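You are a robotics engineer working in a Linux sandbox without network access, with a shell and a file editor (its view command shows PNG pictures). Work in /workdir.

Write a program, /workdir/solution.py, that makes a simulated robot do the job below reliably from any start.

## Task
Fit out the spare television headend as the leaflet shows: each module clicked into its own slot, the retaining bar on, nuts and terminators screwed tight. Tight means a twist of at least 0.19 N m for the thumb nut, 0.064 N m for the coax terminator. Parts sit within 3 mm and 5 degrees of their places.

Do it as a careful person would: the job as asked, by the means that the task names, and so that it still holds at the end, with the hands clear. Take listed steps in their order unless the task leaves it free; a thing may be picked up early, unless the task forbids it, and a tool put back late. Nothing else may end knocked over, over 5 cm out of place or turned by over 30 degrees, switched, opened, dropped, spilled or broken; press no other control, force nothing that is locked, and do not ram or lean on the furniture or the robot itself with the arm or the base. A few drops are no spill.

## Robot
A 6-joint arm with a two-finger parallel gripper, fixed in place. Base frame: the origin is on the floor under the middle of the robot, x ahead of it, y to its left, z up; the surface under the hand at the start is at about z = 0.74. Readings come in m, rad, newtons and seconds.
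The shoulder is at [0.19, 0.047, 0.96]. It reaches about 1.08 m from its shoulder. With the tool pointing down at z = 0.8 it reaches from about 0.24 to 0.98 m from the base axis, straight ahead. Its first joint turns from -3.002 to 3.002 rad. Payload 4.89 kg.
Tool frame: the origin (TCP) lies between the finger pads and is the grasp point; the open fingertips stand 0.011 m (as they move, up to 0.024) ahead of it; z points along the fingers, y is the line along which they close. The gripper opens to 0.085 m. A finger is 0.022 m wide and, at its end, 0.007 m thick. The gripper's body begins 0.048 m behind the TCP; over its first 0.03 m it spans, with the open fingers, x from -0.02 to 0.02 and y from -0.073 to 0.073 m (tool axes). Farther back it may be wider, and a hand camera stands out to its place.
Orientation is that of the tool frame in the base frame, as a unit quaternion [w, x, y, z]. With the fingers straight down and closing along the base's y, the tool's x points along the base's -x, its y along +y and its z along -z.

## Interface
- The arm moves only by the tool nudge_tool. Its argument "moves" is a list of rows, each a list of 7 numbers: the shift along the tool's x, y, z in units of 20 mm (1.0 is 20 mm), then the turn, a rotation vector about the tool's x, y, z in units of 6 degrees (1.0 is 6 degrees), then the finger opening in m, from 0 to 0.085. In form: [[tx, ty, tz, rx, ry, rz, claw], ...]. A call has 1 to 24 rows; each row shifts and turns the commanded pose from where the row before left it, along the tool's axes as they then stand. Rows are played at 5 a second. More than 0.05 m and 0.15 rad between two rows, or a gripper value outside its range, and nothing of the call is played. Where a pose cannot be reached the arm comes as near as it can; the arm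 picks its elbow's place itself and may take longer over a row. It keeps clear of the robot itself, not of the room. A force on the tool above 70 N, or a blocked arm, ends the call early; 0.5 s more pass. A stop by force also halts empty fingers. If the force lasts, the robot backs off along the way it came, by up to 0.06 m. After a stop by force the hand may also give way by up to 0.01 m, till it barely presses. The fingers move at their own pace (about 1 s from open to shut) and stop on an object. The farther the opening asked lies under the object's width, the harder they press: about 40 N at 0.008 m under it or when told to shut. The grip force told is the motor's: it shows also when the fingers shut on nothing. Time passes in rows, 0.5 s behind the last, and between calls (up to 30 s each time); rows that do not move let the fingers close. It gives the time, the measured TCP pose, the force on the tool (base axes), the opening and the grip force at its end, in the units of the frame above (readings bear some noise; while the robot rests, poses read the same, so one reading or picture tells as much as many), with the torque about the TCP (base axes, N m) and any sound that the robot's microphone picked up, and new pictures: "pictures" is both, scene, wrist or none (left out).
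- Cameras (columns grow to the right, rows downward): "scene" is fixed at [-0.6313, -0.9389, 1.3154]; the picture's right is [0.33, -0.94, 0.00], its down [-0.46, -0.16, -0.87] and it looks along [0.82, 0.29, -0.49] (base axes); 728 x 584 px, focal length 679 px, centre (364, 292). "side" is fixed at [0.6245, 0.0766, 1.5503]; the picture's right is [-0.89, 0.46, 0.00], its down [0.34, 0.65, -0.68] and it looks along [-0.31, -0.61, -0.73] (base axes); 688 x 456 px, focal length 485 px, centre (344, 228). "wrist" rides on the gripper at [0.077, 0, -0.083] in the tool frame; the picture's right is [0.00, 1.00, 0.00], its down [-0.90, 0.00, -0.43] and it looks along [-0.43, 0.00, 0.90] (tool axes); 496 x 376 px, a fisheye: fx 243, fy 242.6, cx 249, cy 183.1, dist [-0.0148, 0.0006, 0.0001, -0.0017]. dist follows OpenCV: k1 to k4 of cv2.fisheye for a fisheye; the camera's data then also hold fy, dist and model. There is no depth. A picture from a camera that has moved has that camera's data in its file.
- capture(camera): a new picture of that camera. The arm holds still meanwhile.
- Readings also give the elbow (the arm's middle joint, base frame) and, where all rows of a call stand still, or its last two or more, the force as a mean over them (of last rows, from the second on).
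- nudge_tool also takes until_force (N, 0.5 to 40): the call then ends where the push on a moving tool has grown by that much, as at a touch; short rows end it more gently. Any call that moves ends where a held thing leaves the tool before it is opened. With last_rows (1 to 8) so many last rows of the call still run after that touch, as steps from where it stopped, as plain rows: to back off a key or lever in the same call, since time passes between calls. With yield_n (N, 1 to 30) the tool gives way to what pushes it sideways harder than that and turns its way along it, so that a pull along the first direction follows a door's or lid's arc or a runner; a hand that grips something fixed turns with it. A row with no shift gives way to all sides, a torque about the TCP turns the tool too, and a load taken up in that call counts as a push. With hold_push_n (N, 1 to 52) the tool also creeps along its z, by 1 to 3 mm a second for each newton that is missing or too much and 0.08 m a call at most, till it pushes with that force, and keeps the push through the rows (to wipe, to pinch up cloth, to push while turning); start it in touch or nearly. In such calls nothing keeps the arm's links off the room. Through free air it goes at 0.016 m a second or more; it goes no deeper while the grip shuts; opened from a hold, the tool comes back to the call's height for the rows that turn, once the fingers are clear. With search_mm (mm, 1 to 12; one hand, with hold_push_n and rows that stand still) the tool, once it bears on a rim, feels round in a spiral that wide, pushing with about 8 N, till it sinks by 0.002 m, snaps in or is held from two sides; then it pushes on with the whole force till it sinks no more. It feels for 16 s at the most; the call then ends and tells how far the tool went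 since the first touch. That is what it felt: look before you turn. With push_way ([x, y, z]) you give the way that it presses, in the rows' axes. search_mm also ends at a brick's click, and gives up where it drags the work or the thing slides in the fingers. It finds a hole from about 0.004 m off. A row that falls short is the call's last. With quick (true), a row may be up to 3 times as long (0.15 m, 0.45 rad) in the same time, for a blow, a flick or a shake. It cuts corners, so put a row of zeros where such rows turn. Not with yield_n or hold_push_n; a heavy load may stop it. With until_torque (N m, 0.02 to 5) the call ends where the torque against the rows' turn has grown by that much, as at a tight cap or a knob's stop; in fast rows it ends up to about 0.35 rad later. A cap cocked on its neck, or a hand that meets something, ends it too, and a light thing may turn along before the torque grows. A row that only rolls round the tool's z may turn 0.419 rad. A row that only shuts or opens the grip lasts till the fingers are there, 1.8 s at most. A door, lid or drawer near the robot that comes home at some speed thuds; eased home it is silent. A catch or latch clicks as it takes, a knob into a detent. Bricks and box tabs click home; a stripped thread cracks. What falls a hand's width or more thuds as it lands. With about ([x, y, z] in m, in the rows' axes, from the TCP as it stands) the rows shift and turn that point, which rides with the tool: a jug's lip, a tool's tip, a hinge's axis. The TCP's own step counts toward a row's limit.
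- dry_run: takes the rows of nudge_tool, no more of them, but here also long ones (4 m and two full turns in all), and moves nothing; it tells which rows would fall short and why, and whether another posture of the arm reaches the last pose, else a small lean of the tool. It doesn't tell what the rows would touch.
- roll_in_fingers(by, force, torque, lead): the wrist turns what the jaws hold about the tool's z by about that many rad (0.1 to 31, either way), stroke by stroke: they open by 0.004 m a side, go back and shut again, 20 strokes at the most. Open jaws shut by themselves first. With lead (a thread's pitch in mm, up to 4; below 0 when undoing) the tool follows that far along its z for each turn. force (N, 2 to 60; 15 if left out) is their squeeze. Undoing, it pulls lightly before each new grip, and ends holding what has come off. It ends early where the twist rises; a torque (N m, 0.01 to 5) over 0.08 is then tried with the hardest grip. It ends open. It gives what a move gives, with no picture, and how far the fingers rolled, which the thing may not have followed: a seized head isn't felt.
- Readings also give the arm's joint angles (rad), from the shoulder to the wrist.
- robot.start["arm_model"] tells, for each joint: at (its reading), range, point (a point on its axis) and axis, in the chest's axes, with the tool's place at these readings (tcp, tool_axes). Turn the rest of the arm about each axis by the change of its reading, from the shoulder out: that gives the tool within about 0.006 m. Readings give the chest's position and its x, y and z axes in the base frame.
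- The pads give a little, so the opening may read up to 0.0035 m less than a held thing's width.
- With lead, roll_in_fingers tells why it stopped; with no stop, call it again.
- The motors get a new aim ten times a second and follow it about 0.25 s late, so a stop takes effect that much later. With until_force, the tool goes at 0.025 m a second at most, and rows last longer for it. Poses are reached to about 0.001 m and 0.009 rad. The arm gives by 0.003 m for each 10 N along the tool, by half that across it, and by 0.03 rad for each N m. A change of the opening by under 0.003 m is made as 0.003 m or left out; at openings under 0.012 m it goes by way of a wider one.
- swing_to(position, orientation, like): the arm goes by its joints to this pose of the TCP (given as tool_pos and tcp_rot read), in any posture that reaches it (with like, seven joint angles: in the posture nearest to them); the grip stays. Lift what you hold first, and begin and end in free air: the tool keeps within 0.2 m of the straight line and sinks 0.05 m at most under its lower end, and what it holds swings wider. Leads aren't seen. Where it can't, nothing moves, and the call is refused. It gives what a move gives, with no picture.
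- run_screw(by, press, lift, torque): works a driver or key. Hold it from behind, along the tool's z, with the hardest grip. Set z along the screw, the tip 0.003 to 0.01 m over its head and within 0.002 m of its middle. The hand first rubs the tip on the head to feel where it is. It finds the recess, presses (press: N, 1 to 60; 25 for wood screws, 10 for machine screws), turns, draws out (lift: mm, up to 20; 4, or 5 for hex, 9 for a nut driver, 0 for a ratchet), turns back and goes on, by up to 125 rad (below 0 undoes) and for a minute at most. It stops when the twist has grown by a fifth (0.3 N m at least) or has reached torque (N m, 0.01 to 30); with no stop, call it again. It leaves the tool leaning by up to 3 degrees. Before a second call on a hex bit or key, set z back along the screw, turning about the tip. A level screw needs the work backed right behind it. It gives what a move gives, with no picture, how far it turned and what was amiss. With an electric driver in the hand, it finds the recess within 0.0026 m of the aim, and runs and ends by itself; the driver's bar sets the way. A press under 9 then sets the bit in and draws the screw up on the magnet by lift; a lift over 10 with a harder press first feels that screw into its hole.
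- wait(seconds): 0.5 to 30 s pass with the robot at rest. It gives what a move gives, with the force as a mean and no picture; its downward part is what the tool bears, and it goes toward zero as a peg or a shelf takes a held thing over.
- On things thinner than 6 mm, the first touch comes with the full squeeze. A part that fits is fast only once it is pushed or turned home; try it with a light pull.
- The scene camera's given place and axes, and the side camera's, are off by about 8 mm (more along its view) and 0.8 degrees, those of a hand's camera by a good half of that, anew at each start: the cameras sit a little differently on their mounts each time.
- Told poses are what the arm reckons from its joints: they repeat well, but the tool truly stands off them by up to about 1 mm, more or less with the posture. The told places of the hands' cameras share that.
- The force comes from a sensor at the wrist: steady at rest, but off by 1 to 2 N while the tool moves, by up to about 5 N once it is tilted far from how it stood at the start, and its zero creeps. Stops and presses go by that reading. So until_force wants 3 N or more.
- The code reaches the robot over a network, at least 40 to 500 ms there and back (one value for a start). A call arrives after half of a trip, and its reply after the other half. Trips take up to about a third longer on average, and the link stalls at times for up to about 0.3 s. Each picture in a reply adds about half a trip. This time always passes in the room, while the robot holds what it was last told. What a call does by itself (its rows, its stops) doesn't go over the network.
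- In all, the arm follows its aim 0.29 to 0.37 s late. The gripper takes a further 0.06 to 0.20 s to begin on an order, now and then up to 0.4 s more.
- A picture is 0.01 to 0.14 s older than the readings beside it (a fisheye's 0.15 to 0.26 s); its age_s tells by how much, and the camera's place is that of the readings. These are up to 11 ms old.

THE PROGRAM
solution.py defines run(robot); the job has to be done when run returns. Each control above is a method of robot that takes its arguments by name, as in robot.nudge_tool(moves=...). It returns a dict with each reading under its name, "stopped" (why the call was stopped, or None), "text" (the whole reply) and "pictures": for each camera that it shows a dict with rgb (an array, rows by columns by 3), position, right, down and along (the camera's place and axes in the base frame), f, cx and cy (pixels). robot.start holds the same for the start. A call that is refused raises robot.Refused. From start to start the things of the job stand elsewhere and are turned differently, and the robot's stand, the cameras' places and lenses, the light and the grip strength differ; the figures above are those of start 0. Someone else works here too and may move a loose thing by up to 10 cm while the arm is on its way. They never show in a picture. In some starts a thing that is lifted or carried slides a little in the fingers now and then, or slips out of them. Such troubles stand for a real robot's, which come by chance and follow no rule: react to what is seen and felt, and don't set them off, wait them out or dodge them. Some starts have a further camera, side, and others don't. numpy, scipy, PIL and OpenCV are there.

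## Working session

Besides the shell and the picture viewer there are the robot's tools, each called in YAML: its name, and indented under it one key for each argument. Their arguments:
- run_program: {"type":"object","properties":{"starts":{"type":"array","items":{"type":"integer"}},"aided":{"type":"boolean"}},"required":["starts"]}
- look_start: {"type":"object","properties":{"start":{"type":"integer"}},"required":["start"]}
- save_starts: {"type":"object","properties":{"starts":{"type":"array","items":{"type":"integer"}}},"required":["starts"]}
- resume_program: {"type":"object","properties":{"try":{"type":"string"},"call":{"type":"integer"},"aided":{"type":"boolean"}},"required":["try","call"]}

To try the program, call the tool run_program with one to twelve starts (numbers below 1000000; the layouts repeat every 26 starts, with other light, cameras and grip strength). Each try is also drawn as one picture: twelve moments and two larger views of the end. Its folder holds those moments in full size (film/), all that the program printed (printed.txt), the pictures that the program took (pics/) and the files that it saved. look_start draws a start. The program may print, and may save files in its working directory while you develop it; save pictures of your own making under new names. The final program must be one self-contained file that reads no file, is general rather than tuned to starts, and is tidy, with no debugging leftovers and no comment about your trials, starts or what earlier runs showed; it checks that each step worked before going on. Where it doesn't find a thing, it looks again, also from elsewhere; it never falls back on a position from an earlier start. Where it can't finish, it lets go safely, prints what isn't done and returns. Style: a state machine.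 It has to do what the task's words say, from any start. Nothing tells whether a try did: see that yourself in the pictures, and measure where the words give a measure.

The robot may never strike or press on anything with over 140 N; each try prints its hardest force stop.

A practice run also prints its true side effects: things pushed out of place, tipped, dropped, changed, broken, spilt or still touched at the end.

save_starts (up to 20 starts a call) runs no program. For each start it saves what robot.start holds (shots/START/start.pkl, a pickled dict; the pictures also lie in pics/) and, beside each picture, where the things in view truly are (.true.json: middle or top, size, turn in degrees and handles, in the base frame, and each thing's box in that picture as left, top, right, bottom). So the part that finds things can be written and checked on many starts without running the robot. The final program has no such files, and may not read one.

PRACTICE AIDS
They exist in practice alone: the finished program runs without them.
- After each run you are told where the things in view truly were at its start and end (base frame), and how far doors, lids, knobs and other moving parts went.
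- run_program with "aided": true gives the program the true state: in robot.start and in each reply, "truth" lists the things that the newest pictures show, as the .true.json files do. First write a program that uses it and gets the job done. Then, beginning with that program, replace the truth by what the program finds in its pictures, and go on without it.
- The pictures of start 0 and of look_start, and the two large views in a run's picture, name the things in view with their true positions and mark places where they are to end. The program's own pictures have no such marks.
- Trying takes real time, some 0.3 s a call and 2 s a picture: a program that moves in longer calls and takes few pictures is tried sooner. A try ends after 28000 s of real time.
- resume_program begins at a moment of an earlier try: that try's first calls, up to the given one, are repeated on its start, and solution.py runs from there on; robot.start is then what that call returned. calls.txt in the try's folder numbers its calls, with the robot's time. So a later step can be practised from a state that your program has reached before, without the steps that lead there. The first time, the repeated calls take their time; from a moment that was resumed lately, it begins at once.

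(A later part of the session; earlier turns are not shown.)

```bash
cd /workdir; cat src/d_space.py src/e_view.py src/f1_edges.py
```

```text
from c_models import *  # BUILD-DROP

# --------------------------------------------------------------------------------------------
# Keeping clear
# --------------------------------------------------------------------------------------------
PEDESTAL = Shape(box((-300, 170), 480, (0, 805)), cylinder(190, (800, 1040), (60, 0)))
FAR = 0.05  # room beyond this is not told apart


class Solids:
    """Placed shapes, as boxes and cylinders to measure distances from."""

    def __init__(self, placed):
        prisms = [(prism, T @ prism.middle) for shape, T in placed for prism in shape.prisms]
        self.origin = np.array([T[:3, 3] for _, T in prisms])
        self.axes = np.array([T[:3, :3] for _, T in prisms])
        self.half = np.array([prism.half for prism, _ in prisms])
        self.rounding = np.array([prism.rounding for prism, _ in prisms])
        self.extent = np.einsum("nij,nj->ni", np.abs(self.axes), self.half)

    def room(self, balls):
        """The least distance from any of the balls (x, y, z, radius)."""
        points, radius = balls[:, :3], balls[:, 3:]
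        low, high = (points - radius).min(axis=0) - FAR, (points + radius).max(axis=0) + FAR
        near = np.all((self.origin + self.extent > low) & (self.origin - self.extent < high), axis=1)
        if not near.any():
            return FAR
        out = np.abs((points - self.origin[near, None]) @ self.axes[near]) - self.half[near, None]
        rounding = self.rounding[near, None]

        def joined(a, b):
            return np.sqrt(np.maximum(a, 0) ** 2 + np.maximum(b, 0) ** 2) + np.minimum(np.maximum(a, b), 0)

        distance = joined(joined(out[..., 0] + rounding, out[..., 1] + rounding) - rounding, out[..., 2])
        return min(FAR, (distance - radius.T).min())


def carried(T, balls):
    return np.column_stack([apply(T, balls[:, :3]), balls[:, 3]])


class Space:
    """The room that the table, the placed shapes and the robot itself leave to the arm."""

    DOUBT = 2 * MM

    def __init__(self, kinematics, table, placed):
        self.kin, self.table = kinematics, table
        self.solids = Solids(list(placed) + [(PEDESTAL, np.eye(4))])

    def room_of(self, balls):
        return min(self.solids.room(balls) - self.DOUBT, (balls[:, 2] - balls[:, 3]).min() - self.table)

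    def arm_room(self, q):
        shoulder, elbow, wrist, tool = self.kin.links(q)
        upper = apply(shoulder, [(0, self.kin.offset, z) for z in np.linspace(0, self.kin.upper, 8)])
        fore = apply(elbow, [(0, 0.01, z) for z in np.linspace(0, self.kin.fore, 8)])
        joints = apply(wrist, [(0, self.kin.offset, 0), (self.kin.wrist, self.kin.offset, 0)])
        hand = apply(tool, [(0, 0, 0.0), (0, 0.045, -0.06), (0, -0.045, -0.06), (0.07, 0, -0.11), (0, 0, -0.15)])
        apart = np.linalg.norm(hand[:, None] - np.vstack([upper, fore]), axis=2).min()
        balls = np.column_stack([np.vstack([fore[3:], joints]), np.full(7, 0.07)])
        return min(self.room_of(balls), apart - 0.095)

    def room(self, T, opening, load=None, q=None):
        """Room left to the hand, its load (balls in the tool frame) and the arm; below zero if there is none."""
        q = self.kin.solve(T) if q is None else q
        if q is None:
            return -1.0
        hand = Hand.at(opening).balls
        room = self.room_of(carried(T, hand if load is None else np.vstack([hand, load])))
        return room if room < -FAR else min(room, self.arm_room(q))

    def raised(self, T, rise):
        """Joint angles for the pose lifted by `rise`, drawn in toward the base where the reach needs it."""
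        inward = -unit(np.r_[T[:2, 3] - self.kin.base[:2], 0])
        for pull in (0, 0.02, 0.05, 0.09, 0.14, -0.04, -0.08):
            q = self.kin.solve(shift(*(rise * UP + pull * inward)) @ T)
            if q is not None:
                return q
        return None

    def route(self, q_from, goal, opening, load=None, margin=0.018):
        """Joint waypoints of the lowest clear way to the goal, or None."""
        q_to, start = self.kin.solve(goal), self.kin.forward(q_from)
        if q_to is None:
            return None
        ends = [(T[:3, 3], self.room(T, opening, load, q)) for T, q in ((start, q_from), (goal, q_to))]

        def clear(a, b):
            count = int(np.abs(b - a) @ (1.0, 0.9, 0.6, 0.35, 0.3, 0.2) / 0.015) + 1
            for i in sorted(range(count + 1), key=lambda i: (i % 4, i)):
                q = a + (b - a) * i / count
                T = self.kin.forward(q)
                need = min(margin, *[room - 1.5 * MM + 0.2 * max(0, np.linalg.norm(T[:3, 3] - p) - 0.1) for p, room in ends])
                if self.room(T, opening, load, q) < need:
                    return False
            return True

        def over(q, T):
            rises = [(0, q)] + [(rise, self.raised(T, rise)) for rise in (0.025, 0.05, 0.08, 0.11, 0.15, 0.2, 0.27, 0.35)]
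            return [(rise, top, functools.cache(functools.partial(clear, q, top))) for rise, top in rises if top is not None]

        for up, down in sorted(itertools.product(over(q_from, start), over(q_to, goal)), key=lambda pair: pair[0][0] + pair[1][0]):
            if up[2]() and down[2]() and clear(up[1], down[1]):
                return [q_from, up[1], down[1], q_to]
        return None
from d_space import *  # BUILD-DROP


# --------------------------------------------------------------------------------------------
# Pictures of the wrist camera
# --------------------------------------------------------------------------------------------
def camera_pose(picture):
    return frame(picture["position"], picture["down"], picture["along"])


class Camera:
    """The wrist camera: where it is told to sit on the tool, and by how much it truly sits off that."""

    def __init__(self, picture, tool):
        self.told = inv(tool) @ camera_pose(picture)
        self.correction = np.eye(4)
        self.table_tone = None
        self.focal = np.float32([picture["f"], picture.get("fy", picture["f"])])
        self.centre = np.float32([picture["cx"], picture["cy"]])
        self.dist = [float(k) for k in picture["dist"]]
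        self.size = np.array(picture["rgb"].shape[1::-1])
        self.field = 0.98 * self.size[0] / 2
        pixels = np.stack(np.meshgrid(*map(np.arange, self.size)), axis=-1).astype(float)
        flat = (pixels - self.centre) / self.focal
        bent = np.maximum(np.linalg.norm(flat, axis=2), 1e-9)
        angles = np.linspace(0, 1.4, 200)
        angle = np.interp(bent, self.bend(angles), angles)
        self.rays = np.dstack([flat * (np.sin(angle) / bent)[..., None], np.cos(angle)])
        self.lit = np.linalg.norm(pixels - self.centre, axis=2) < self.field

    def bend(self, angle):
        (k1, k2, k3, k4), square = self.dist, angle * angle
        return angle * (1 + square * (k1 + square * (k2 + square * (k3 + square * k4))))

    def project(self, points):
        off = np.sqrt(points[..., 0] ** 2 + points[..., 1] ** 2 + 1e-18)
        bent = self.bend(np.minimum(np.arctan2(off, points[..., 2]), 1.4))
        return points[..., :2] * (bent / off)[..., None] * self.focal + self.centre

    @property
    def mount(self):
        return self.told @ self.correction

    def past_fingers(self, opening_mm, mount):
        """1 for the pixels that show the room, 0 for the fingers and the lens's rim."""
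        fingers = self.cover(Hand.in_mm(opening_mm).shape, inv(np.reshape(mount, (4, 4))))
        return (self.lit & (cv2.dilate(fingers, np.ones((5, 5), np.uint8)) == 0)).astype(np.float32)

    def balance(self, views):
        """Takes the commonest colour in the views for the table's, against which all others are judged."""
        tones = np.vstack([view.tones[(view.open > 0) & (self.rays @ view.pose[2, :3] < -0.6)][::7] for view in views])
        counts, a, b = np.histogram2d(tones[:, 1], tones[:, 2], 120, [(-0.45, 0.45)] * 2)
        i, j = np.unravel_index(cv2.GaussianBlur(counts, (0, 0), 1).argmax(), counts.shape)
        self.table_tone = np.median(tones[np.hypot(tones[:, 1] - a[i:i + 2].mean(), tones[:, 2] - b[j:j + 2].mean()) < 0.025], axis=0)

    def cover(self, shape, T):
        """The pixels that a shape covers, given its pose in the camera's frame."""
        mask = np.zeros(self.size[::-1], np.uint8)
        for patch in shape.patches:
            points = apply(T, patch)
            if points[:, 2].max() > 0:
                hull = cv2.convexHull(np.round(self.project(points) * 8).astype(np.int32))
                cv2.fillConvexPoly(mask, hull, 1, shift=3)
        return mask


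NEUTRAL = (0.055, 0.047)  # the chroma of grey, less the table's
HUES = dict(  # hue and its tolerance in degrees, and the saturation from which it counts
    red=(-3, 12, 0.35), orange=(-38, 12, 0.42), wood=(-58, 11, 0.17), brass=(-77, 9, 0.22), yellow=(-78, 12, 0.52),
    green=(-138, 18, 0.25), teal=(180, 14, 0.25), blue=(130, 20, 0.25), purple=(52, 22, 0.22))


class View:
    def __init__(self, camera, picture, tool, opening):
        self.camera, self.tool, self.opening = camera, tool, opening
        self.told = camera_pose(picture)
        self.picture, self.colours = picture["rgb"], {}

    @property
    def rgb(self):
        return self.picture.astype(np.float32)

    @property
    def open(self):
        return self.camera.past_fingers(round(self.opening / MM), tuple(np.round(self.camera.mount, 3).ravel()))

    @property
    def pose(self):
        return self.told @ self.camera.correction

    @property
    def eye(self):
        return self.pose[:3, 3]

    @property
    def tones(self):
        """Brightness and two chromas, as logarithms."""
        return cv2.transform(np.log(self.rgb + 6), np.array([[1 / 3, 1 / 3, 1 / 3], [1, -1, 0], [0, -1, 1]]))

    def shows(self, colour):
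        """How well each pixel fits a colour, from 0 to 1."""
        if colour not in self.colours:
            self.colours[colour] = (255 * self.judge(colour)).astype(np.uint8)
        return self.colours[colour] / np.float32(255)

    def judge(self, colour):
        if colour == "red frame":
            red = cv2.morphologyEx(np.uint8(self.shows("red") > 0.5), cv2.MORPH_CLOSE, np.ones((3, 3), np.uint8))
            for outline in cv2.findContours(red, cv2.RETR_EXTERNAL, cv2.CHAIN_APPROX_SIMPLE)[0]:
                cv2.fillConvexPoly(red, cv2.convexHull(outline), 1)
            return red
        bright, a, b = cv2.split(cv2.GaussianBlur(self.tones, (0, 0), 0.6) - self.camera.table_tone)
        tinge = np.hypot(a, b)
        if np.mean(tinge < 0.02) > 0.05:
            bright -= np.median(bright[tinge < 0.02])
        a, b = a - NEUTRAL[0], b - NEUTRAL[1]
        saturation = np.hypot(a, b)
        if colour in HUES:
            hue, tolerance, least = HUES[colour]
            off = np.abs(wrap(np.arctan2(b, a) - hue * DEG)) / DEG
            return ramp(saturation, 0.75 * least, 1.25 * least) * ramp(off, 1.5 * tolerance, 0.75 * tolerance)
        grey = ramp(tinge - saturation, -0.02, 0.02)
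        if colour == "table":
            return (1 - grey) * ramp(tinge, 0.08, 0.05) * ramp(bright, -0.9, -0.6) * ramp(bright, 0.25, 0.15)
        if colour == "light":
            return np.maximum(grey, ramp(bright, 0.15, 0.25)) * ramp(saturation, 0.16, 0.08) * ramp(bright, -0.7, -0.25)
        return np.maximum(grey, ramp(bright, -0.6, -0.9)) * ramp(saturation, 0.25, 0.12) * ramp(bright, -0.2, -0.45)

    def edge_distances(self):
        """For six slopes, one map under the other: how far each pixel is from an edge of that slope, in quarter pixels."""
        smooth = cv2.GaussianBlur(self.rgb, (0, 0), 0.8)
        dx, dy = cv2.Sobel(smooth, -1, 1, 0), cv2.Sobel(smooth, -1, 0, 1)
        edges = cv2.Canny(np.int16(dx), np.int16(dy), 16, 36, L2gradient=True) > 0
        slope = np.arctan2(2 * np.sum(dx * dy, axis=2), np.sum(dx * dx - dy * dy, axis=2)) / 2 + np.pi / 2
        apart = [np.uint8(~edges | (np.abs(np.sin(slope - k * 30 * DEG)) > 0.42)) for k in range(6)]
        return np.uint8(np.minimum(255, 4 * np.vstack([cv2.distanceTransform(image, cv2.DIST_L2, 3) for image in apart])))

    def project(self, points):
        return self.camera.project(apply(inv(self.pose), points))

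    def cover(self, shape, T):
        return self.camera.cover(shape, inv(self.pose) @ T)

    def sees(self, points):
        return sample(self.open, self.project(points)) > 0.99


def sample(image, pixels, smooth=cv2.INTER_LINEAR):
    """The image's values at any array of pixels; zero outside."""
    count = pixels.size // 2
    grid = np.zeros((count // 256 + 1, 256, 2), np.float32)
    grid.reshape(-1, 2)[:count] = pixels.reshape(-1, 2)
    values = cv2.remap(image, grid, None, smooth).reshape(-1, *image.shape[2:])
    return values[:count].reshape(pixels.shape[:-1] + image.shape[2:])
from e_view import *  # BUILD-DROP


# --------------------------------------------------------------------------------------------
# Fine poses, from a shape's edges
# --------------------------------------------------------------------------------------------
def sight(eye, points, placed, grow):
    """The share of the way from the eye to each point that is free of the placed shapes."""
    share = np.ones(len(points))
    rays = unit(points - eye)
    for shape, T in placed:
        back = inv(T)
        for prism in shape.prisms:
            offset = apply(T, prism.middle[:3, 3]) - eye
            along = np.maximum(rays @ offset, 0)
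            near = offset @ offset - along ** 2 < (np.linalg.norm(prism.half) + grow) ** 2
            if near.any():
                share[near] = np.minimum(share[near], prism.entry(apply(back, eye), apply(back, points[near]), grow))
    return share


def outline_in(view, shape, T, others):
    """The shape's edge points that the view shows: in its own frame, as pixels, and with their normals."""
    eye = apply(inv(T), view.eye)
    pixel = np.linalg.norm(eye - shape.centre) / view.camera.focal[0]
    points, along, _, _ = shape.edge_points(eye, *shape.outline(eye, 3 * pixel))
    world = apply(T, points)
    pixels = view.project(world)
    tangent = view.project(apply(T, points + along * pixel)) - pixels
    keep = view.sees(world) & (np.linalg.norm(tangent, axis=1) > 0.2)
    keep &= np.all((pixels > 4) & (pixels < view.camera.size - 5), axis=1)
    keep[keep] = sight(view.eye, world[keep] + 2 * MM * unit(view.eye - world[keep]), others, 0.5 * MM) == 1
    return points[keep], pixels[keep], unit(tangent[keep]) @ [[0, 1], [-1, 0]]


def nearest_edges(view, pixels, normals, reach):
    """How far along each normal the picture has an edge, and how clear that edge is, from 0 to 1."""
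    if len(pixels) == 0:
        return np.zeros(0), np.zeros(0)
    steps = np.arange(-reach - 1, reach + 1.01, 0.25)
    lines = pixels[:, None] + steps[:, None] * normals[:, None]
    beside = (normals @ [[0, 1], [-1, 0]])[:, None]
    profile = sample(view.rgb, np.array([lines - beside, lines, lines + beside]), cv2.INTER_CUBIC).mean(axis=0)
    slope = cv2.GaussianBlur(np.linalg.norm(profile[:, 4:] - profile[:, :-4], axis=2), (7, 1), 1.5)
    before, at, after, steps = slope[:, :-2], slope[:, 1:-1], slope[:, 2:], steps[3:-3]
    merit = np.where((at >= before) & (at > after), at * np.exp(-0.85 * (steps / reach) ** 2), 0)
    best = np.arange(len(pixels)), merit.argmax(axis=1)
    a, b, c = before[best], at[best], after[best]
    offset = steps[best[1]] + 0.125 * (a - c) / np.minimum(a - 2 * b + c, -1e-6)
    return np.clip(offset, -reach, reach), np.where(merit[best] > 0, np.clip((b - 5) / 15, 0, 1), 0)


def red_rim(view, pixels, normals, reach):
    """The same for the outermost of the pixels and the rim of the chassis's red, which no other edge is mistaken for."""
    if len(pixels) < 3:
        return np.zeros(len(pixels)), np.zeros(len(pixels))
    hull = cv2.convexHull(np.float32(pixels))
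    outermost = np.array([cv2.pointPolygonTest(hull, pixel, True) < 1 for pixel in pixels.tolist()])
    lines = pixels[:, None] + np.linspace(-reach, reach, 41)[:, None] * normals[:, None]
    red = sample(view.shows("red frame"), lines)
    drop = red[:, 0] - red[:, -1]
    return np.sign(drop) * (2 * red.mean(axis=1) - 1) * reach, outermost * np.abs(drop) * sample(view.open, lines).min(axis=1)


def fit_edges(shape, T, views, others, spread, axes=None, reaches=(3, 2, 1.5, 1.2), mount_spread=None, edges=nearest_edges):
    """Moves a pose until the shape's edges lie on those of the pictures.

    `spread` is how far the pose may plausibly shift (mm) and turn (degrees) along the frame `axes`.
    With `mount_spread` the camera's seat on the tool is corrected too.
    Returns the pose and the share of the edges that were found in place.
    """
    camera = views[0].camera
    axes = shift(*apply(T, shape.centre)) if axes is None else axes
    local, seat = inv(axes) @ T, camera.correction
    scale = np.array(list(spread) + list(mount_spread or [])) * np.resize([MM] * 3 + [DEG] * 3, 12 if mount_spread else 6)

    def poses(x):
        d = x * scale
        return axes @ pose(d[:3], d[3:6]) @ local, seat @ pose(d[6:9], d[9:]) if mount_spread else seat

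    x, support = np.zeros(len(scale)), 0.0
    for reach in reaches:
        T, camera.correction = poses(x)
        seen = [(view, *outline_in(view, shape, T, others)) for view in views]
        offset, clear = map(np.concatenate, zip(*[edges(view, pixels, normals, reach) for view, _, pixels, normals in seen]))
        if len(offset) < 8:
            return T, 0.0

        def moved(x):
            T, correction = poses(x)
            return np.concatenate([np.sum((camera.project(apply(inv(view.told @ correction) @ T, points)) - pixels) * normals, axis=1)
                                   for view, points, pixels, normals in seen])

        J = np.column_stack([moved(x + 1e-3 * e) / 1e-3 for e in np.eye(len(x))])
        step = np.zeros(len(x))
        for _ in range(8):
            weight = clear / (1 + ((J @ step - offset) / (0.3 * reach)) ** 2) / reach
            step = np.linalg.solve(J.T @ (J * weight[:, None]) + np.eye(len(x)), J.T @ (weight * offset) - x)
        x = x + step
        support = np.mean(np.minimum(1, 3 * clear) * (np.abs(J @ step - offset) < 0.8))
    T, camera.correction = poses(x)
    return T, support
```

```bash
cd /workdir; cat src/f2_kinds.py src/f3_search.py src/h_plan.py
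```

```text
from f1_edges import *  # BUILD-DROP


# --------------------------------------------------------------------------------------------
# Kinds of things: how they look, how they rest and how the hand may hold them
# --------------------------------------------------------------------------------------------
class Grasp:
    """A hold on a part: where the fingertips close (mm), along which line, and which way they point."""

    def __init__(self, tip, closing, pointing, width, gape, cost, final):
        self.width, self.gape, self.cost, self.final = width * MM, gape * MM, cost, final
        self.tool = frame(np.array(tip) * MM, closing, pointing) @ shift(z=-finger_reach(self.width))


class Kind:
    """`ups` are the ways that point up when it rests; `turns` leave it as it was, `twins` only nearly so."""

    def __init__(self, shape, colour, ups=(UP,), turns=(), twins=(), grasps=(), height=0.0):
        self.shape, self.colour, self.grasps, self.twins = shape, colour, grasps, twins
        self.turns, self.round = np.array([np.eye(4), *turns]), turns is SPINS
        self.rests = [self.resting(up) for up in ups]
        self.found_as = [shift(z=height) @ self.resting(UP)] * bool(height) + self.rests
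        self.girth = np.median(shape.high - shape.low)
        self.facets, self.creases, self.skin = shape.facets(140), shape.creases(110), shape.surface(0.012)
        margin = max(min(0.4 * self.girth, 0.01), 0.12 * self.girth)
        self.halo = Shape(*[box(*(2 * (prism.half + margin) / MM), at=prism.middle) for prism in shape.prisms]).facets(140)

    def resting(self, up):
        axis = np.cross(up, UP)
        T = pose(rotvec=unit(axis if axis.any() else (1, 0, 0)) * np.arccos(unit(up)[2])) @ shift(*-self.shape.centre)
        return shift(z=-apply(T, self.shape.corners)[:, 2].min()) @ T

    def settled(self, T, table):
        """The pose of rest that a measured pose stands for; None if it leans or lies on something else."""
        if self.round and abs(T[2, 2]) < 0.7:
            T = T @ rot_z(np.arctan2(T[2, 1], T[2, 0]))
        for rest in self.found_as:
            level = shift(*apply(T, self.shape.centre)[:2], table) @ rot_z(yaw_of(T @ inv(rest))) @ rest
            if self.differ(level, T) < 4.5 * MM:
                return level
        return None

    def differ(self, poses, T):
        """How far the corners move from each pose to another, turns that change nothing aside."""
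        marks = np.column_stack([self.shape.bounds * (UP if self.round else 1), np.ones(8)]).T
        turned = T @ self.turns[:1 if self.round else None] @ marks
        return np.linalg.norm(np.asarray(poses)[..., None, :, :] @ marks - turned, axis=-2).max(axis=-1).min(axis=-1)

    def unlike(self, poses, scores, count, apart):
        """The numbers of the best poses that lie well apart."""
        left, best = np.argsort(-scores), []
        while len(left) and len(best) < count:
            best.append(left[0])
            left = left[self.differ(poses[left], poses[left[0]]) > apart]
        return best

    def flipped(self, T, turn):
        return T @ shift(*self.shape.centre) @ turn @ shift(*-self.shape.centre)


def slant(axis, degrees):
    """The way of fingers that point down the part's z, their hand leaning toward an axis."""
    return -np.cos(degrees * DEG) * UP - np.sin(degrees * DEG) * np.array(axis, float)


X, Y = np.eye(3)[:2]
SPINS = [rot_z(k * 30 * DEG) for k in range(1, 12)]


def module_kind(thick, colour, height=0.0, plug=True):
    """A module is held by its handle, or, on its way to a better hold, by its body."""
    grasps = []
    for way in (-1, 1):
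        grasps.append(Grasp((0, HANDLE_Y, 7), way * Y, -UP, 36, 54, 0, True))
        for side in (-1, 1):
            for lean in (20, 35, 45, 55, 70, 90):
                tip = (-side * min(3, thick / 2 - 9.5), HANDLE_Y, 13.5 if lean < 80 else 17.5)
                grasps.append(Grasp(tip, way * Y, slant(side * X, lean), 36, 54, abs(lean - 45) / 60 + 0.2, lean < 60))
            for lean in (-40, -20, 0, 20, 40):
                depth = side * max(thick / 2 - 20, 5 + 11 * np.sin(abs(lean) * DEG) - thick / 2)
                grasps.append(Grasp((depth, 0, -34 - lean / 4), way * Y, slant(side * X, 90 - lean), BODY, 85, abs(lean) / 60 + 0.3, False))
            for lean in (-55, -40, -20):
                depth = side * max(thick / 2 - 20, 5 + 11 * np.sin(abs(lean) * DEG) - thick / 2)
                pointing = -side * np.cos(lean * DEG) * X - np.sin(lean * DEG) * Y
                grasps.append(Grasp((depth, -17, (FLANGE - BODY) / 2), way * UP, pointing, BODY + FLANGE, 85, abs(lean) / 60 + 0.8, False))
        for lean in (0, -20, 20, -40, 40):
            grasps.append(Grasp((0, HANDLE_Y, 11), way * X, slant(Y, lean), 12, 28, abs(lean) / 60 + 0.6, True))
    return Kind(module_shape(thick, plug), colour, [(1, 0, 0.012), (-1, 0, 0.012)], twins=[rot_z(np.pi)], grasps=grasps, height=height)


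def bar_kind():
    grasps = [Grasp((x, 0, -3.5 + 11 * np.sin(abs(lean) * DEG)), Y, slant(X, lean), 15, 34, abs(lean) / 40 + abs(x + 55) / 100, abs(x) < 60)
              for x in (-135, -95, -55, 0, 55, 95, 135) for lean in (0, -15, 15, -30, 30)]
    return Kind(Shape(box(319, 15, BAR_HEIGHT)), "light", turns=[rot_z(np.pi), rot_x(np.pi), rot_y(np.pi)], grasps=grasps)


def cap_kind(shape, colour, ups):
    """A nut or a terminator: its thread opens at the origin, toward -z."""
    width, height = round(2 * shape.high[0] / MM), shape.high[2] / MM
    grasps = [Grasp((0, 0, 4.5), Y, -UP, width, width + 18, 0, True)]
    for way in (-1, 1):
        for lean in (15, 30, 45, 60, 75, 90, 105, 120, 135, 150, 165, 180):
            low = 11 * np.sin(lean * DEG) + 2.5
            tip = (max(-4, 11 * abs(np.cos(lean * DEG)) + 2.5 - width / 2), 0, np.interp(lean, (89, 91), (low, height - low)))
            grasps.append(Grasp(tip, way * Y, slant(X, lean), width, width + 18, 0.2 + abs(lean % 90 - 45) / 200, False))
        for depth in (-3, 0, 3):
            grasps.append(Grasp((depth, 0, height / 2), way * UP, -X, height, height + 18, 0.6 + depth / 20, False))
    return Kind(shape, colour, ups, SPINS, [rot_x(np.pi)], grasps)
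from f2_kinds import *  # BUILD-DROP
from tracing import *  # BUILD-DROP


# --------------------------------------------------------------------------------------------
# Rough poses, from a kind's colour and silhouette
# --------------------------------------------------------------------------------------------
CELL = 0.005


def grid(T, half_x, half_y):
    """Points of the plane z = 0 of a frame, a cell apart."""
    x, y = np.meshgrid(np.arange(-half_x, half_x, CELL), np.arange(-half_y, half_y, CELL))
    return apply(T, np.dstack([x, y, 0 * x]))


class Sighting:
    """Where one view shows a colour, and how far it sees before known things, or `alike` coloured ones, bar the way."""

    def __init__(self, view, colour, others=(), alike=()):
        rays = view.camera.rays[1::3, 1::3]
        ends = apply(view.pose, 3 * rays.reshape(-1, 3))
        depth = 3 * sight(view.eye, ends, others, MM) * (sight(view.eye, ends, alike, 2.5 * MM) == 1)
        depth = cv2.resize(np.float32(depth).reshape(rays.shape[:2]), view.camera.size, interpolation=cv2.INTER_NEAREST)
        self.view, self.back = view, inv(view.pose)
        self.layers = np.dstack([view.shows(colour), view.open, depth])

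    def at(self, points):
        """For points in the camera's frame: whether the view sees them, and whether it sees the colour there."""
        colour, free, depth = np.moveaxis(sample(self.layers, self.view.camera.project(points)), -1, 0)
        seen = free * (np.einsum("...i,...i", points, points) < (depth + 4 * MM) ** 2)
        return seen, seen * colour

    def areas(self, poses, facets):
        """For each pose of a surface: the area of its silhouette, of what is in sight, and of the colour in that."""
        points, normals = (np.float32(part) for part in facets)
        poses = np.float32(self.back @ poses)
        turn, origin = poses[:, :3, :3], poses[:, None, :3, 3]
        placed = points @ turn.transpose(0, 2, 1) + origin
        facing = -(np.sum(points * normals, axis=1) + (origin @ turn)[:, 0] @ normals.T)
        area = np.maximum(facing, 0) / np.sqrt(np.einsum("...i,...i", placed, placed))
        return [np.sum(area * part, axis=1) for part in (1, *self.at(placed))]

    def edges(self, poses, creases):
        """For each pose of a shape: the length of its edges in sight, and of those that lie near the picture's."""
        points, steps, faces = (np.float32(part) for part in creases[:3])
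        poses = np.float32(self.back @ poses)
        turn, origin = poses[:, :3, :3], poses[:, None, :3, 3]
        placed = points @ turn.transpose(0, 2, 1) + origin
        front = sum(np.sum(points * normals, axis=1) + (origin @ turn)[:, 0] @ normals.T < 0 for normals in faces.transpose(1, 0, 2))
        camera = self.view.camera
        pixels = camera.project(placed)
        du, dv = np.moveaxis(camera.project(placed + steps @ turn.transpose(0, 2, 1)) - pixels, -1, 0)
        length = np.sqrt(du * du + dv * dv) * ((front == 1) | ((front == 2) & ~creases[3])) * self.at(placed)[0]
        pixels[..., 1] += np.round(np.arctan2(dv, du) / (30 * DEG)) % 6 * camera.size[1]
        near = 1 / (1 + sample(self.view.edge_distances, pixels) / np.float32(8))
        return length.sum(axis=1), np.sum(length * near, axis=1)


def glow(sightings, points):
    """The share of the views that see the colour at each point."""
    seen, coloured = sum((np.array(s.at(np.float32(apply(s.back, points)))) for s in sightings), np.zeros((2, *points.shape[:-1]), np.float32))
    return coloured / (seen + 0.3)


def likeness(kind, sightings, poses):
    """For each pose: the overlap of the silhouette and the colour near it, as a share of their union."""
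    poses = np.asarray(poses)
    whole, seen, inside = np.sum([s.areas(poses, kind.facets) for s in sightings], axis=0)
    around = np.sum([s.areas(poses, kind.halo)[2] for s in sightings], axis=0)
    return inside / (seen + np.maximum(around - inside, 0) + 0.15 * (whole - seen) + 1e-12)


def rating(kind, sightings, poses):
    seen, near = np.sum([s.edges(poses, kind.creases) for s in sightings], axis=0)
    return np.sqrt(likeness(kind, sightings, poses) + 0.05) * near / (seen + 10)


def nudged(poses, centre, shifts, turns):
    """The poses, each shifted and turned about its centre."""
    out = poses.copy()
    out[:, :3, :3] = Rotation.from_rotvec(turns).as_matrix() @ poses[:, :3, :3]
    out[:, :3, 3] += (poses - out)[:, :3, :3] @ centre + shifts
    return out


SLIDING, TUMBLING, PINCHED = (1, 1, 0, 0, 0, 1), (1, 1, 1, 1, 1, 1), (1, 0, 1, 0, 1, 0)


def climb(kind, sightings, seeds, freedom, rng, axes=np.eye(3)):
    """Improves the likeliest seeds of each attitude by trial, with the given shifts and turns along the axes."""
    scores = np.concatenate([rating(kind, sightings, part) for part in np.array_split(seeds, len(seeds) // 200 + 1)])
    step = np.repeat([0.2 * kind.girth, 0.25 * kind.girth / kind.shape.radius], 3) * freedom
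    rounds = 3 * sum(freedom) + 1
    for scale, count in zip(np.geomspace(1, 0.08, rounds), np.linspace(20, 6, rounds).astype(int)):
        best = kind.unlike(seeds, scores, count, 0.4 * kind.girth)
        seeds, scores = seeds[best], scores[best]
        moves = rng.normal(size=(12 * len(best), 6)) * step * scale * (rng.random((12 * len(best), 6)) < 0.7)
        trials = nudged(np.repeat(seeds, 12, axis=0), kind.shape.centre, moves[:, :3] @ axes.T, moves[:, 3:] @ axes.T)
        rated = rating(kind, sightings, trials).reshape(-1, 12)
        better = rated.max(axis=1) > scores
        seeds[better] = trials[12 * np.arange(len(best)) + rated.argmax(axis=1)][better]
        scores[better] = rated.max(axis=1)[better]
    return seeds


def patches_of_colour(kind, sightings, floor, heights):
    """Yields the clouds of points over the floor grid that may hold a thing's centre, the likeliest first."""
    points = floor + np.reshape(heights, (-1, 1, 1, 1)) * UP
    layers = glow(sightings, points)
    size = kind.girth / CELL
    peaks = np.array([cv2.GaussianBlur(layer, (0, 0), 0.25 * size) - cv2.GaussianBlur(layer, (0, 0), 0.8 * size) for layer in layers])
    while peaks.max() > 0.06:
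        peak = np.unravel_index(peaks.argmax(), peaks.shape)
        distance = np.linalg.norm(points[..., :2] - points[peak][:2], axis=-1)
        near = (distance < kind.shape.radius + CELL) & (layers > 0.5 * layers[distance < 0.5 * kind.girth].max())
        yield points[near], layers[near] ** 3 / np.sum(layers[near] ** 3)
        peaks[distance < kind.girth + CELL] = 0
from f4_scene import *  # BUILD-DROP

# --------------------------------------------------------------------------------------------
# Choosing holds
# --------------------------------------------------------------------------------------------
STAND_OFF = 0.06  # the hand comes to a part, and leaves it, along this much of its own axis
LIFT = 0.025  # a part leaves the table, and comes to it, straight up and down over this height
LET_GO = 0.012  # a module may be let go this far above its seat

Hold = collections.namedtuple("Hold", "cost tool")
Move = collections.namedtuple("Move", "grasp tool lift target to_seat")


def load_of(part, T):
    """The part's surface as balls, for its pose in any frame."""
    points = apply(T, part.kind.skin)
    return np.column_stack([points, np.zeros(len(points))])


class Place:
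    """A pose in which a part is picked up or put down; it leaves or comes from `rise` above."""

    def __init__(self, kind, space, T, rise):
        self.kind, self.space, self.pose, self.rise = kind, space, T, rise
        self.hold = functools.cache(self.best_hold)

    def best_hold(self, grasp):
        kin, reachable = self.space.kin, []
        for T in self.pose @ self.kind.turns @ grasp.tool:
            q = kin.solve(T) if T[2, 2] < -0.2 else None
            if q is not None:
                reachable.append(Hold(0.4 * (1 + T[2, 2]) + 0.6 * ramp(q[2], 0.6, 0.15) + 0.15 * ramp(abs(q[5]), 0.5, 3), T))
        best = Hold(np.inf, None)
        for cost, T in sorted(reachable, key=lambda hold: hold.cost):
            if cost < best.cost:
                best = min(best, Hold(cost + self.crowding(T, grasp), T), key=lambda hold: hold.cost)
        return best

    def crowding(self, T, grasp):
        """The cost of having little room around a tool pose; infinite if the hand cannot come, grip and leave."""
        stations = [(T, grasp.gape), (T, grasp.width), (shift(z=self.rise) @ T, grasp.width)]
        stations += [(T @ shift(z=-back), grasp.gape) for back in (0.02, 0.04, STAND_OFF)]
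        qs = [self.space.kin.solve(S) for S, _ in stations]
        if any(q is None for q in qs) or np.ptp(qs, axis=0).max() > 1.2:
            return np.inf
        least = FAR
        for (S, opening), q in zip(stations, qs):
            least = min(least, self.space.room(S, opening, q=q))
            if least < 0:
                return np.inf
        return 0.5 * ramp(least, 0.006, 0)


class Planner:
    """Finds the next move of a part: to its seat if one hold will do, else to a free spot on the table."""

    def __init__(self, scene, kinematics, part):
        self.scene, self.part, self.kind = scene, part, part.kind
        self.space = scene.space(kinematics, part)
        slack = LET_GO * part.is_module
        self.seat = Place(self.kind, self.space, shift(z=slack) @ scene.seat(part), part.hover - slack)
        self.onward = functools.cache(self.best_onward)
        self.pick = functools.cache(self.best_pick)

    def stops(self):
        """Poses on bare table, well within reach, in which the part may rest."""
        scene, kind = self.scene, self.kind
        points, bare = scene.floor[::4, ::4].reshape(-1, 3), scene.bare[::4, ::4].ravel()
        reach = np.linalg.norm((points - self.space.kin.base)[:, :2], axis=1)
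        room = np.min([bare] + [shape.distance(apply(inv(T), points + 0.01 * UP)) for shape, T in scene.placed(self.part)], axis=0)
        worth = np.minimum(room, 0.15) - 0.5 * np.maximum(abs(reach - 0.55) - 0.1, 0) - 0.1 * np.linalg.norm(points - self.seat.pose[:3, 3], axis=1)
        worth[room < kind.girth / 2 + 0.03] = -np.inf
        stops = []
        while len(stops) < 12 * (1 + len(kind.rests)) and worth.max() > -np.inf:
            point = points[worth.argmax()]
            worth[np.linalg.norm(points - point, axis=1) < 0.15] = -np.inf
            poses = np.array([shift(*point[:2], scene.table) @ turn @ rest for rest in kind.rests for turn in [np.eye(4), *SPINS]])
            for T in poses[kind.unlike(poses, np.zeros(len(poses)), len(poses), MM)]:
                if self.space.solids.room(load_of(self.part, T)) > 0.025:
                    stops.append(Place(kind, self.space, T, LIFT))
        return stops

    def best_onward(self, grasp, stops_left):
        """The cost to the end for the part held in a grasp, and the place where it goes next."""
        if stops_left == 0:
            return self.seat.hold(grasp).cost if grasp.final else np.inf, self.seat
        options = [(self.pick(stop, stops_left - 1)[0] + stop.hold(grasp).cost, stop)
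                   for stop in self.stops if self.pick(stop, stops_left - 1)[0] < np.inf]
        return min(options, key=lambda option: option[0], default=(np.inf, None))

    def best_pick(self, place, stops_left):
        """The cost to the end for the part lying in a place, and the grasp to take it in."""
        best = np.inf, None
        for grasp in self.kind.grasps:
            if grasp.cost < best[0] and (grasp.final or stops_left) and place.hold(grasp).cost < np.inf:
                cost = grasp.cost + place.hold(grasp).cost + self.onward(grasp, stops_left)[0]
                best = min(best, (cost, grasp), key=lambda option: option[0])
        return best

    def lift_off(self):
        """How far the part has to rise to be clear of what it stands in or leans on."""
        rises = np.arange(LIFT, 0.13, 0.005)
        return next((r for r in rises if self.space.room_of(load_of(self.part, shift(z=r - 0.008) @ self.part.pose)) > 0.003), rises[-1])

    def move(self, grasp, tool, lift, held, place):
        """The target is the part's pose: in the chassis's frame for its seat, else in the base frame."""
        target = place.hold(grasp).tool @ held
        return Move(grasp, tool, lift, self.part.seat @ inv(place.pose) @ target if place is self.seat else target, place is self.seat)

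    def from_rest(self):
        source = Place(self.kind, self.space, self.part.pose, self.lift_off())
        for stops in range(3):
            cost, grasp = self.pick(source, stops)
            if cost < np.inf:
                note(f"  plan cost {cost:.2f} stops {stops} grasp {self.kind.grasps.index(grasp)} w{grasp.width * 1e3:.0f} lift {source.rise:.3f}")  # BUILD-DROP
                tool = source.hold(grasp).tool
                return self.move(grasp, tool, source.rise, inv(tool) @ self.part.pose, self.onward(grasp, stops)[1])
        return None

    def from_hand(self, grasp, held, set_down):
        """The same for a part that is in the fingers already; with `set_down` it goes to the table in any case."""
        grasp = copy.copy(grasp)
        grasp.tool = inv(held)
        for stops in range(set_down, 3):
            cost, place = self.onward(grasp, stops)
            if cost < np.inf:
                return self.move(grasp, None, 0, held, place)
        return None
```

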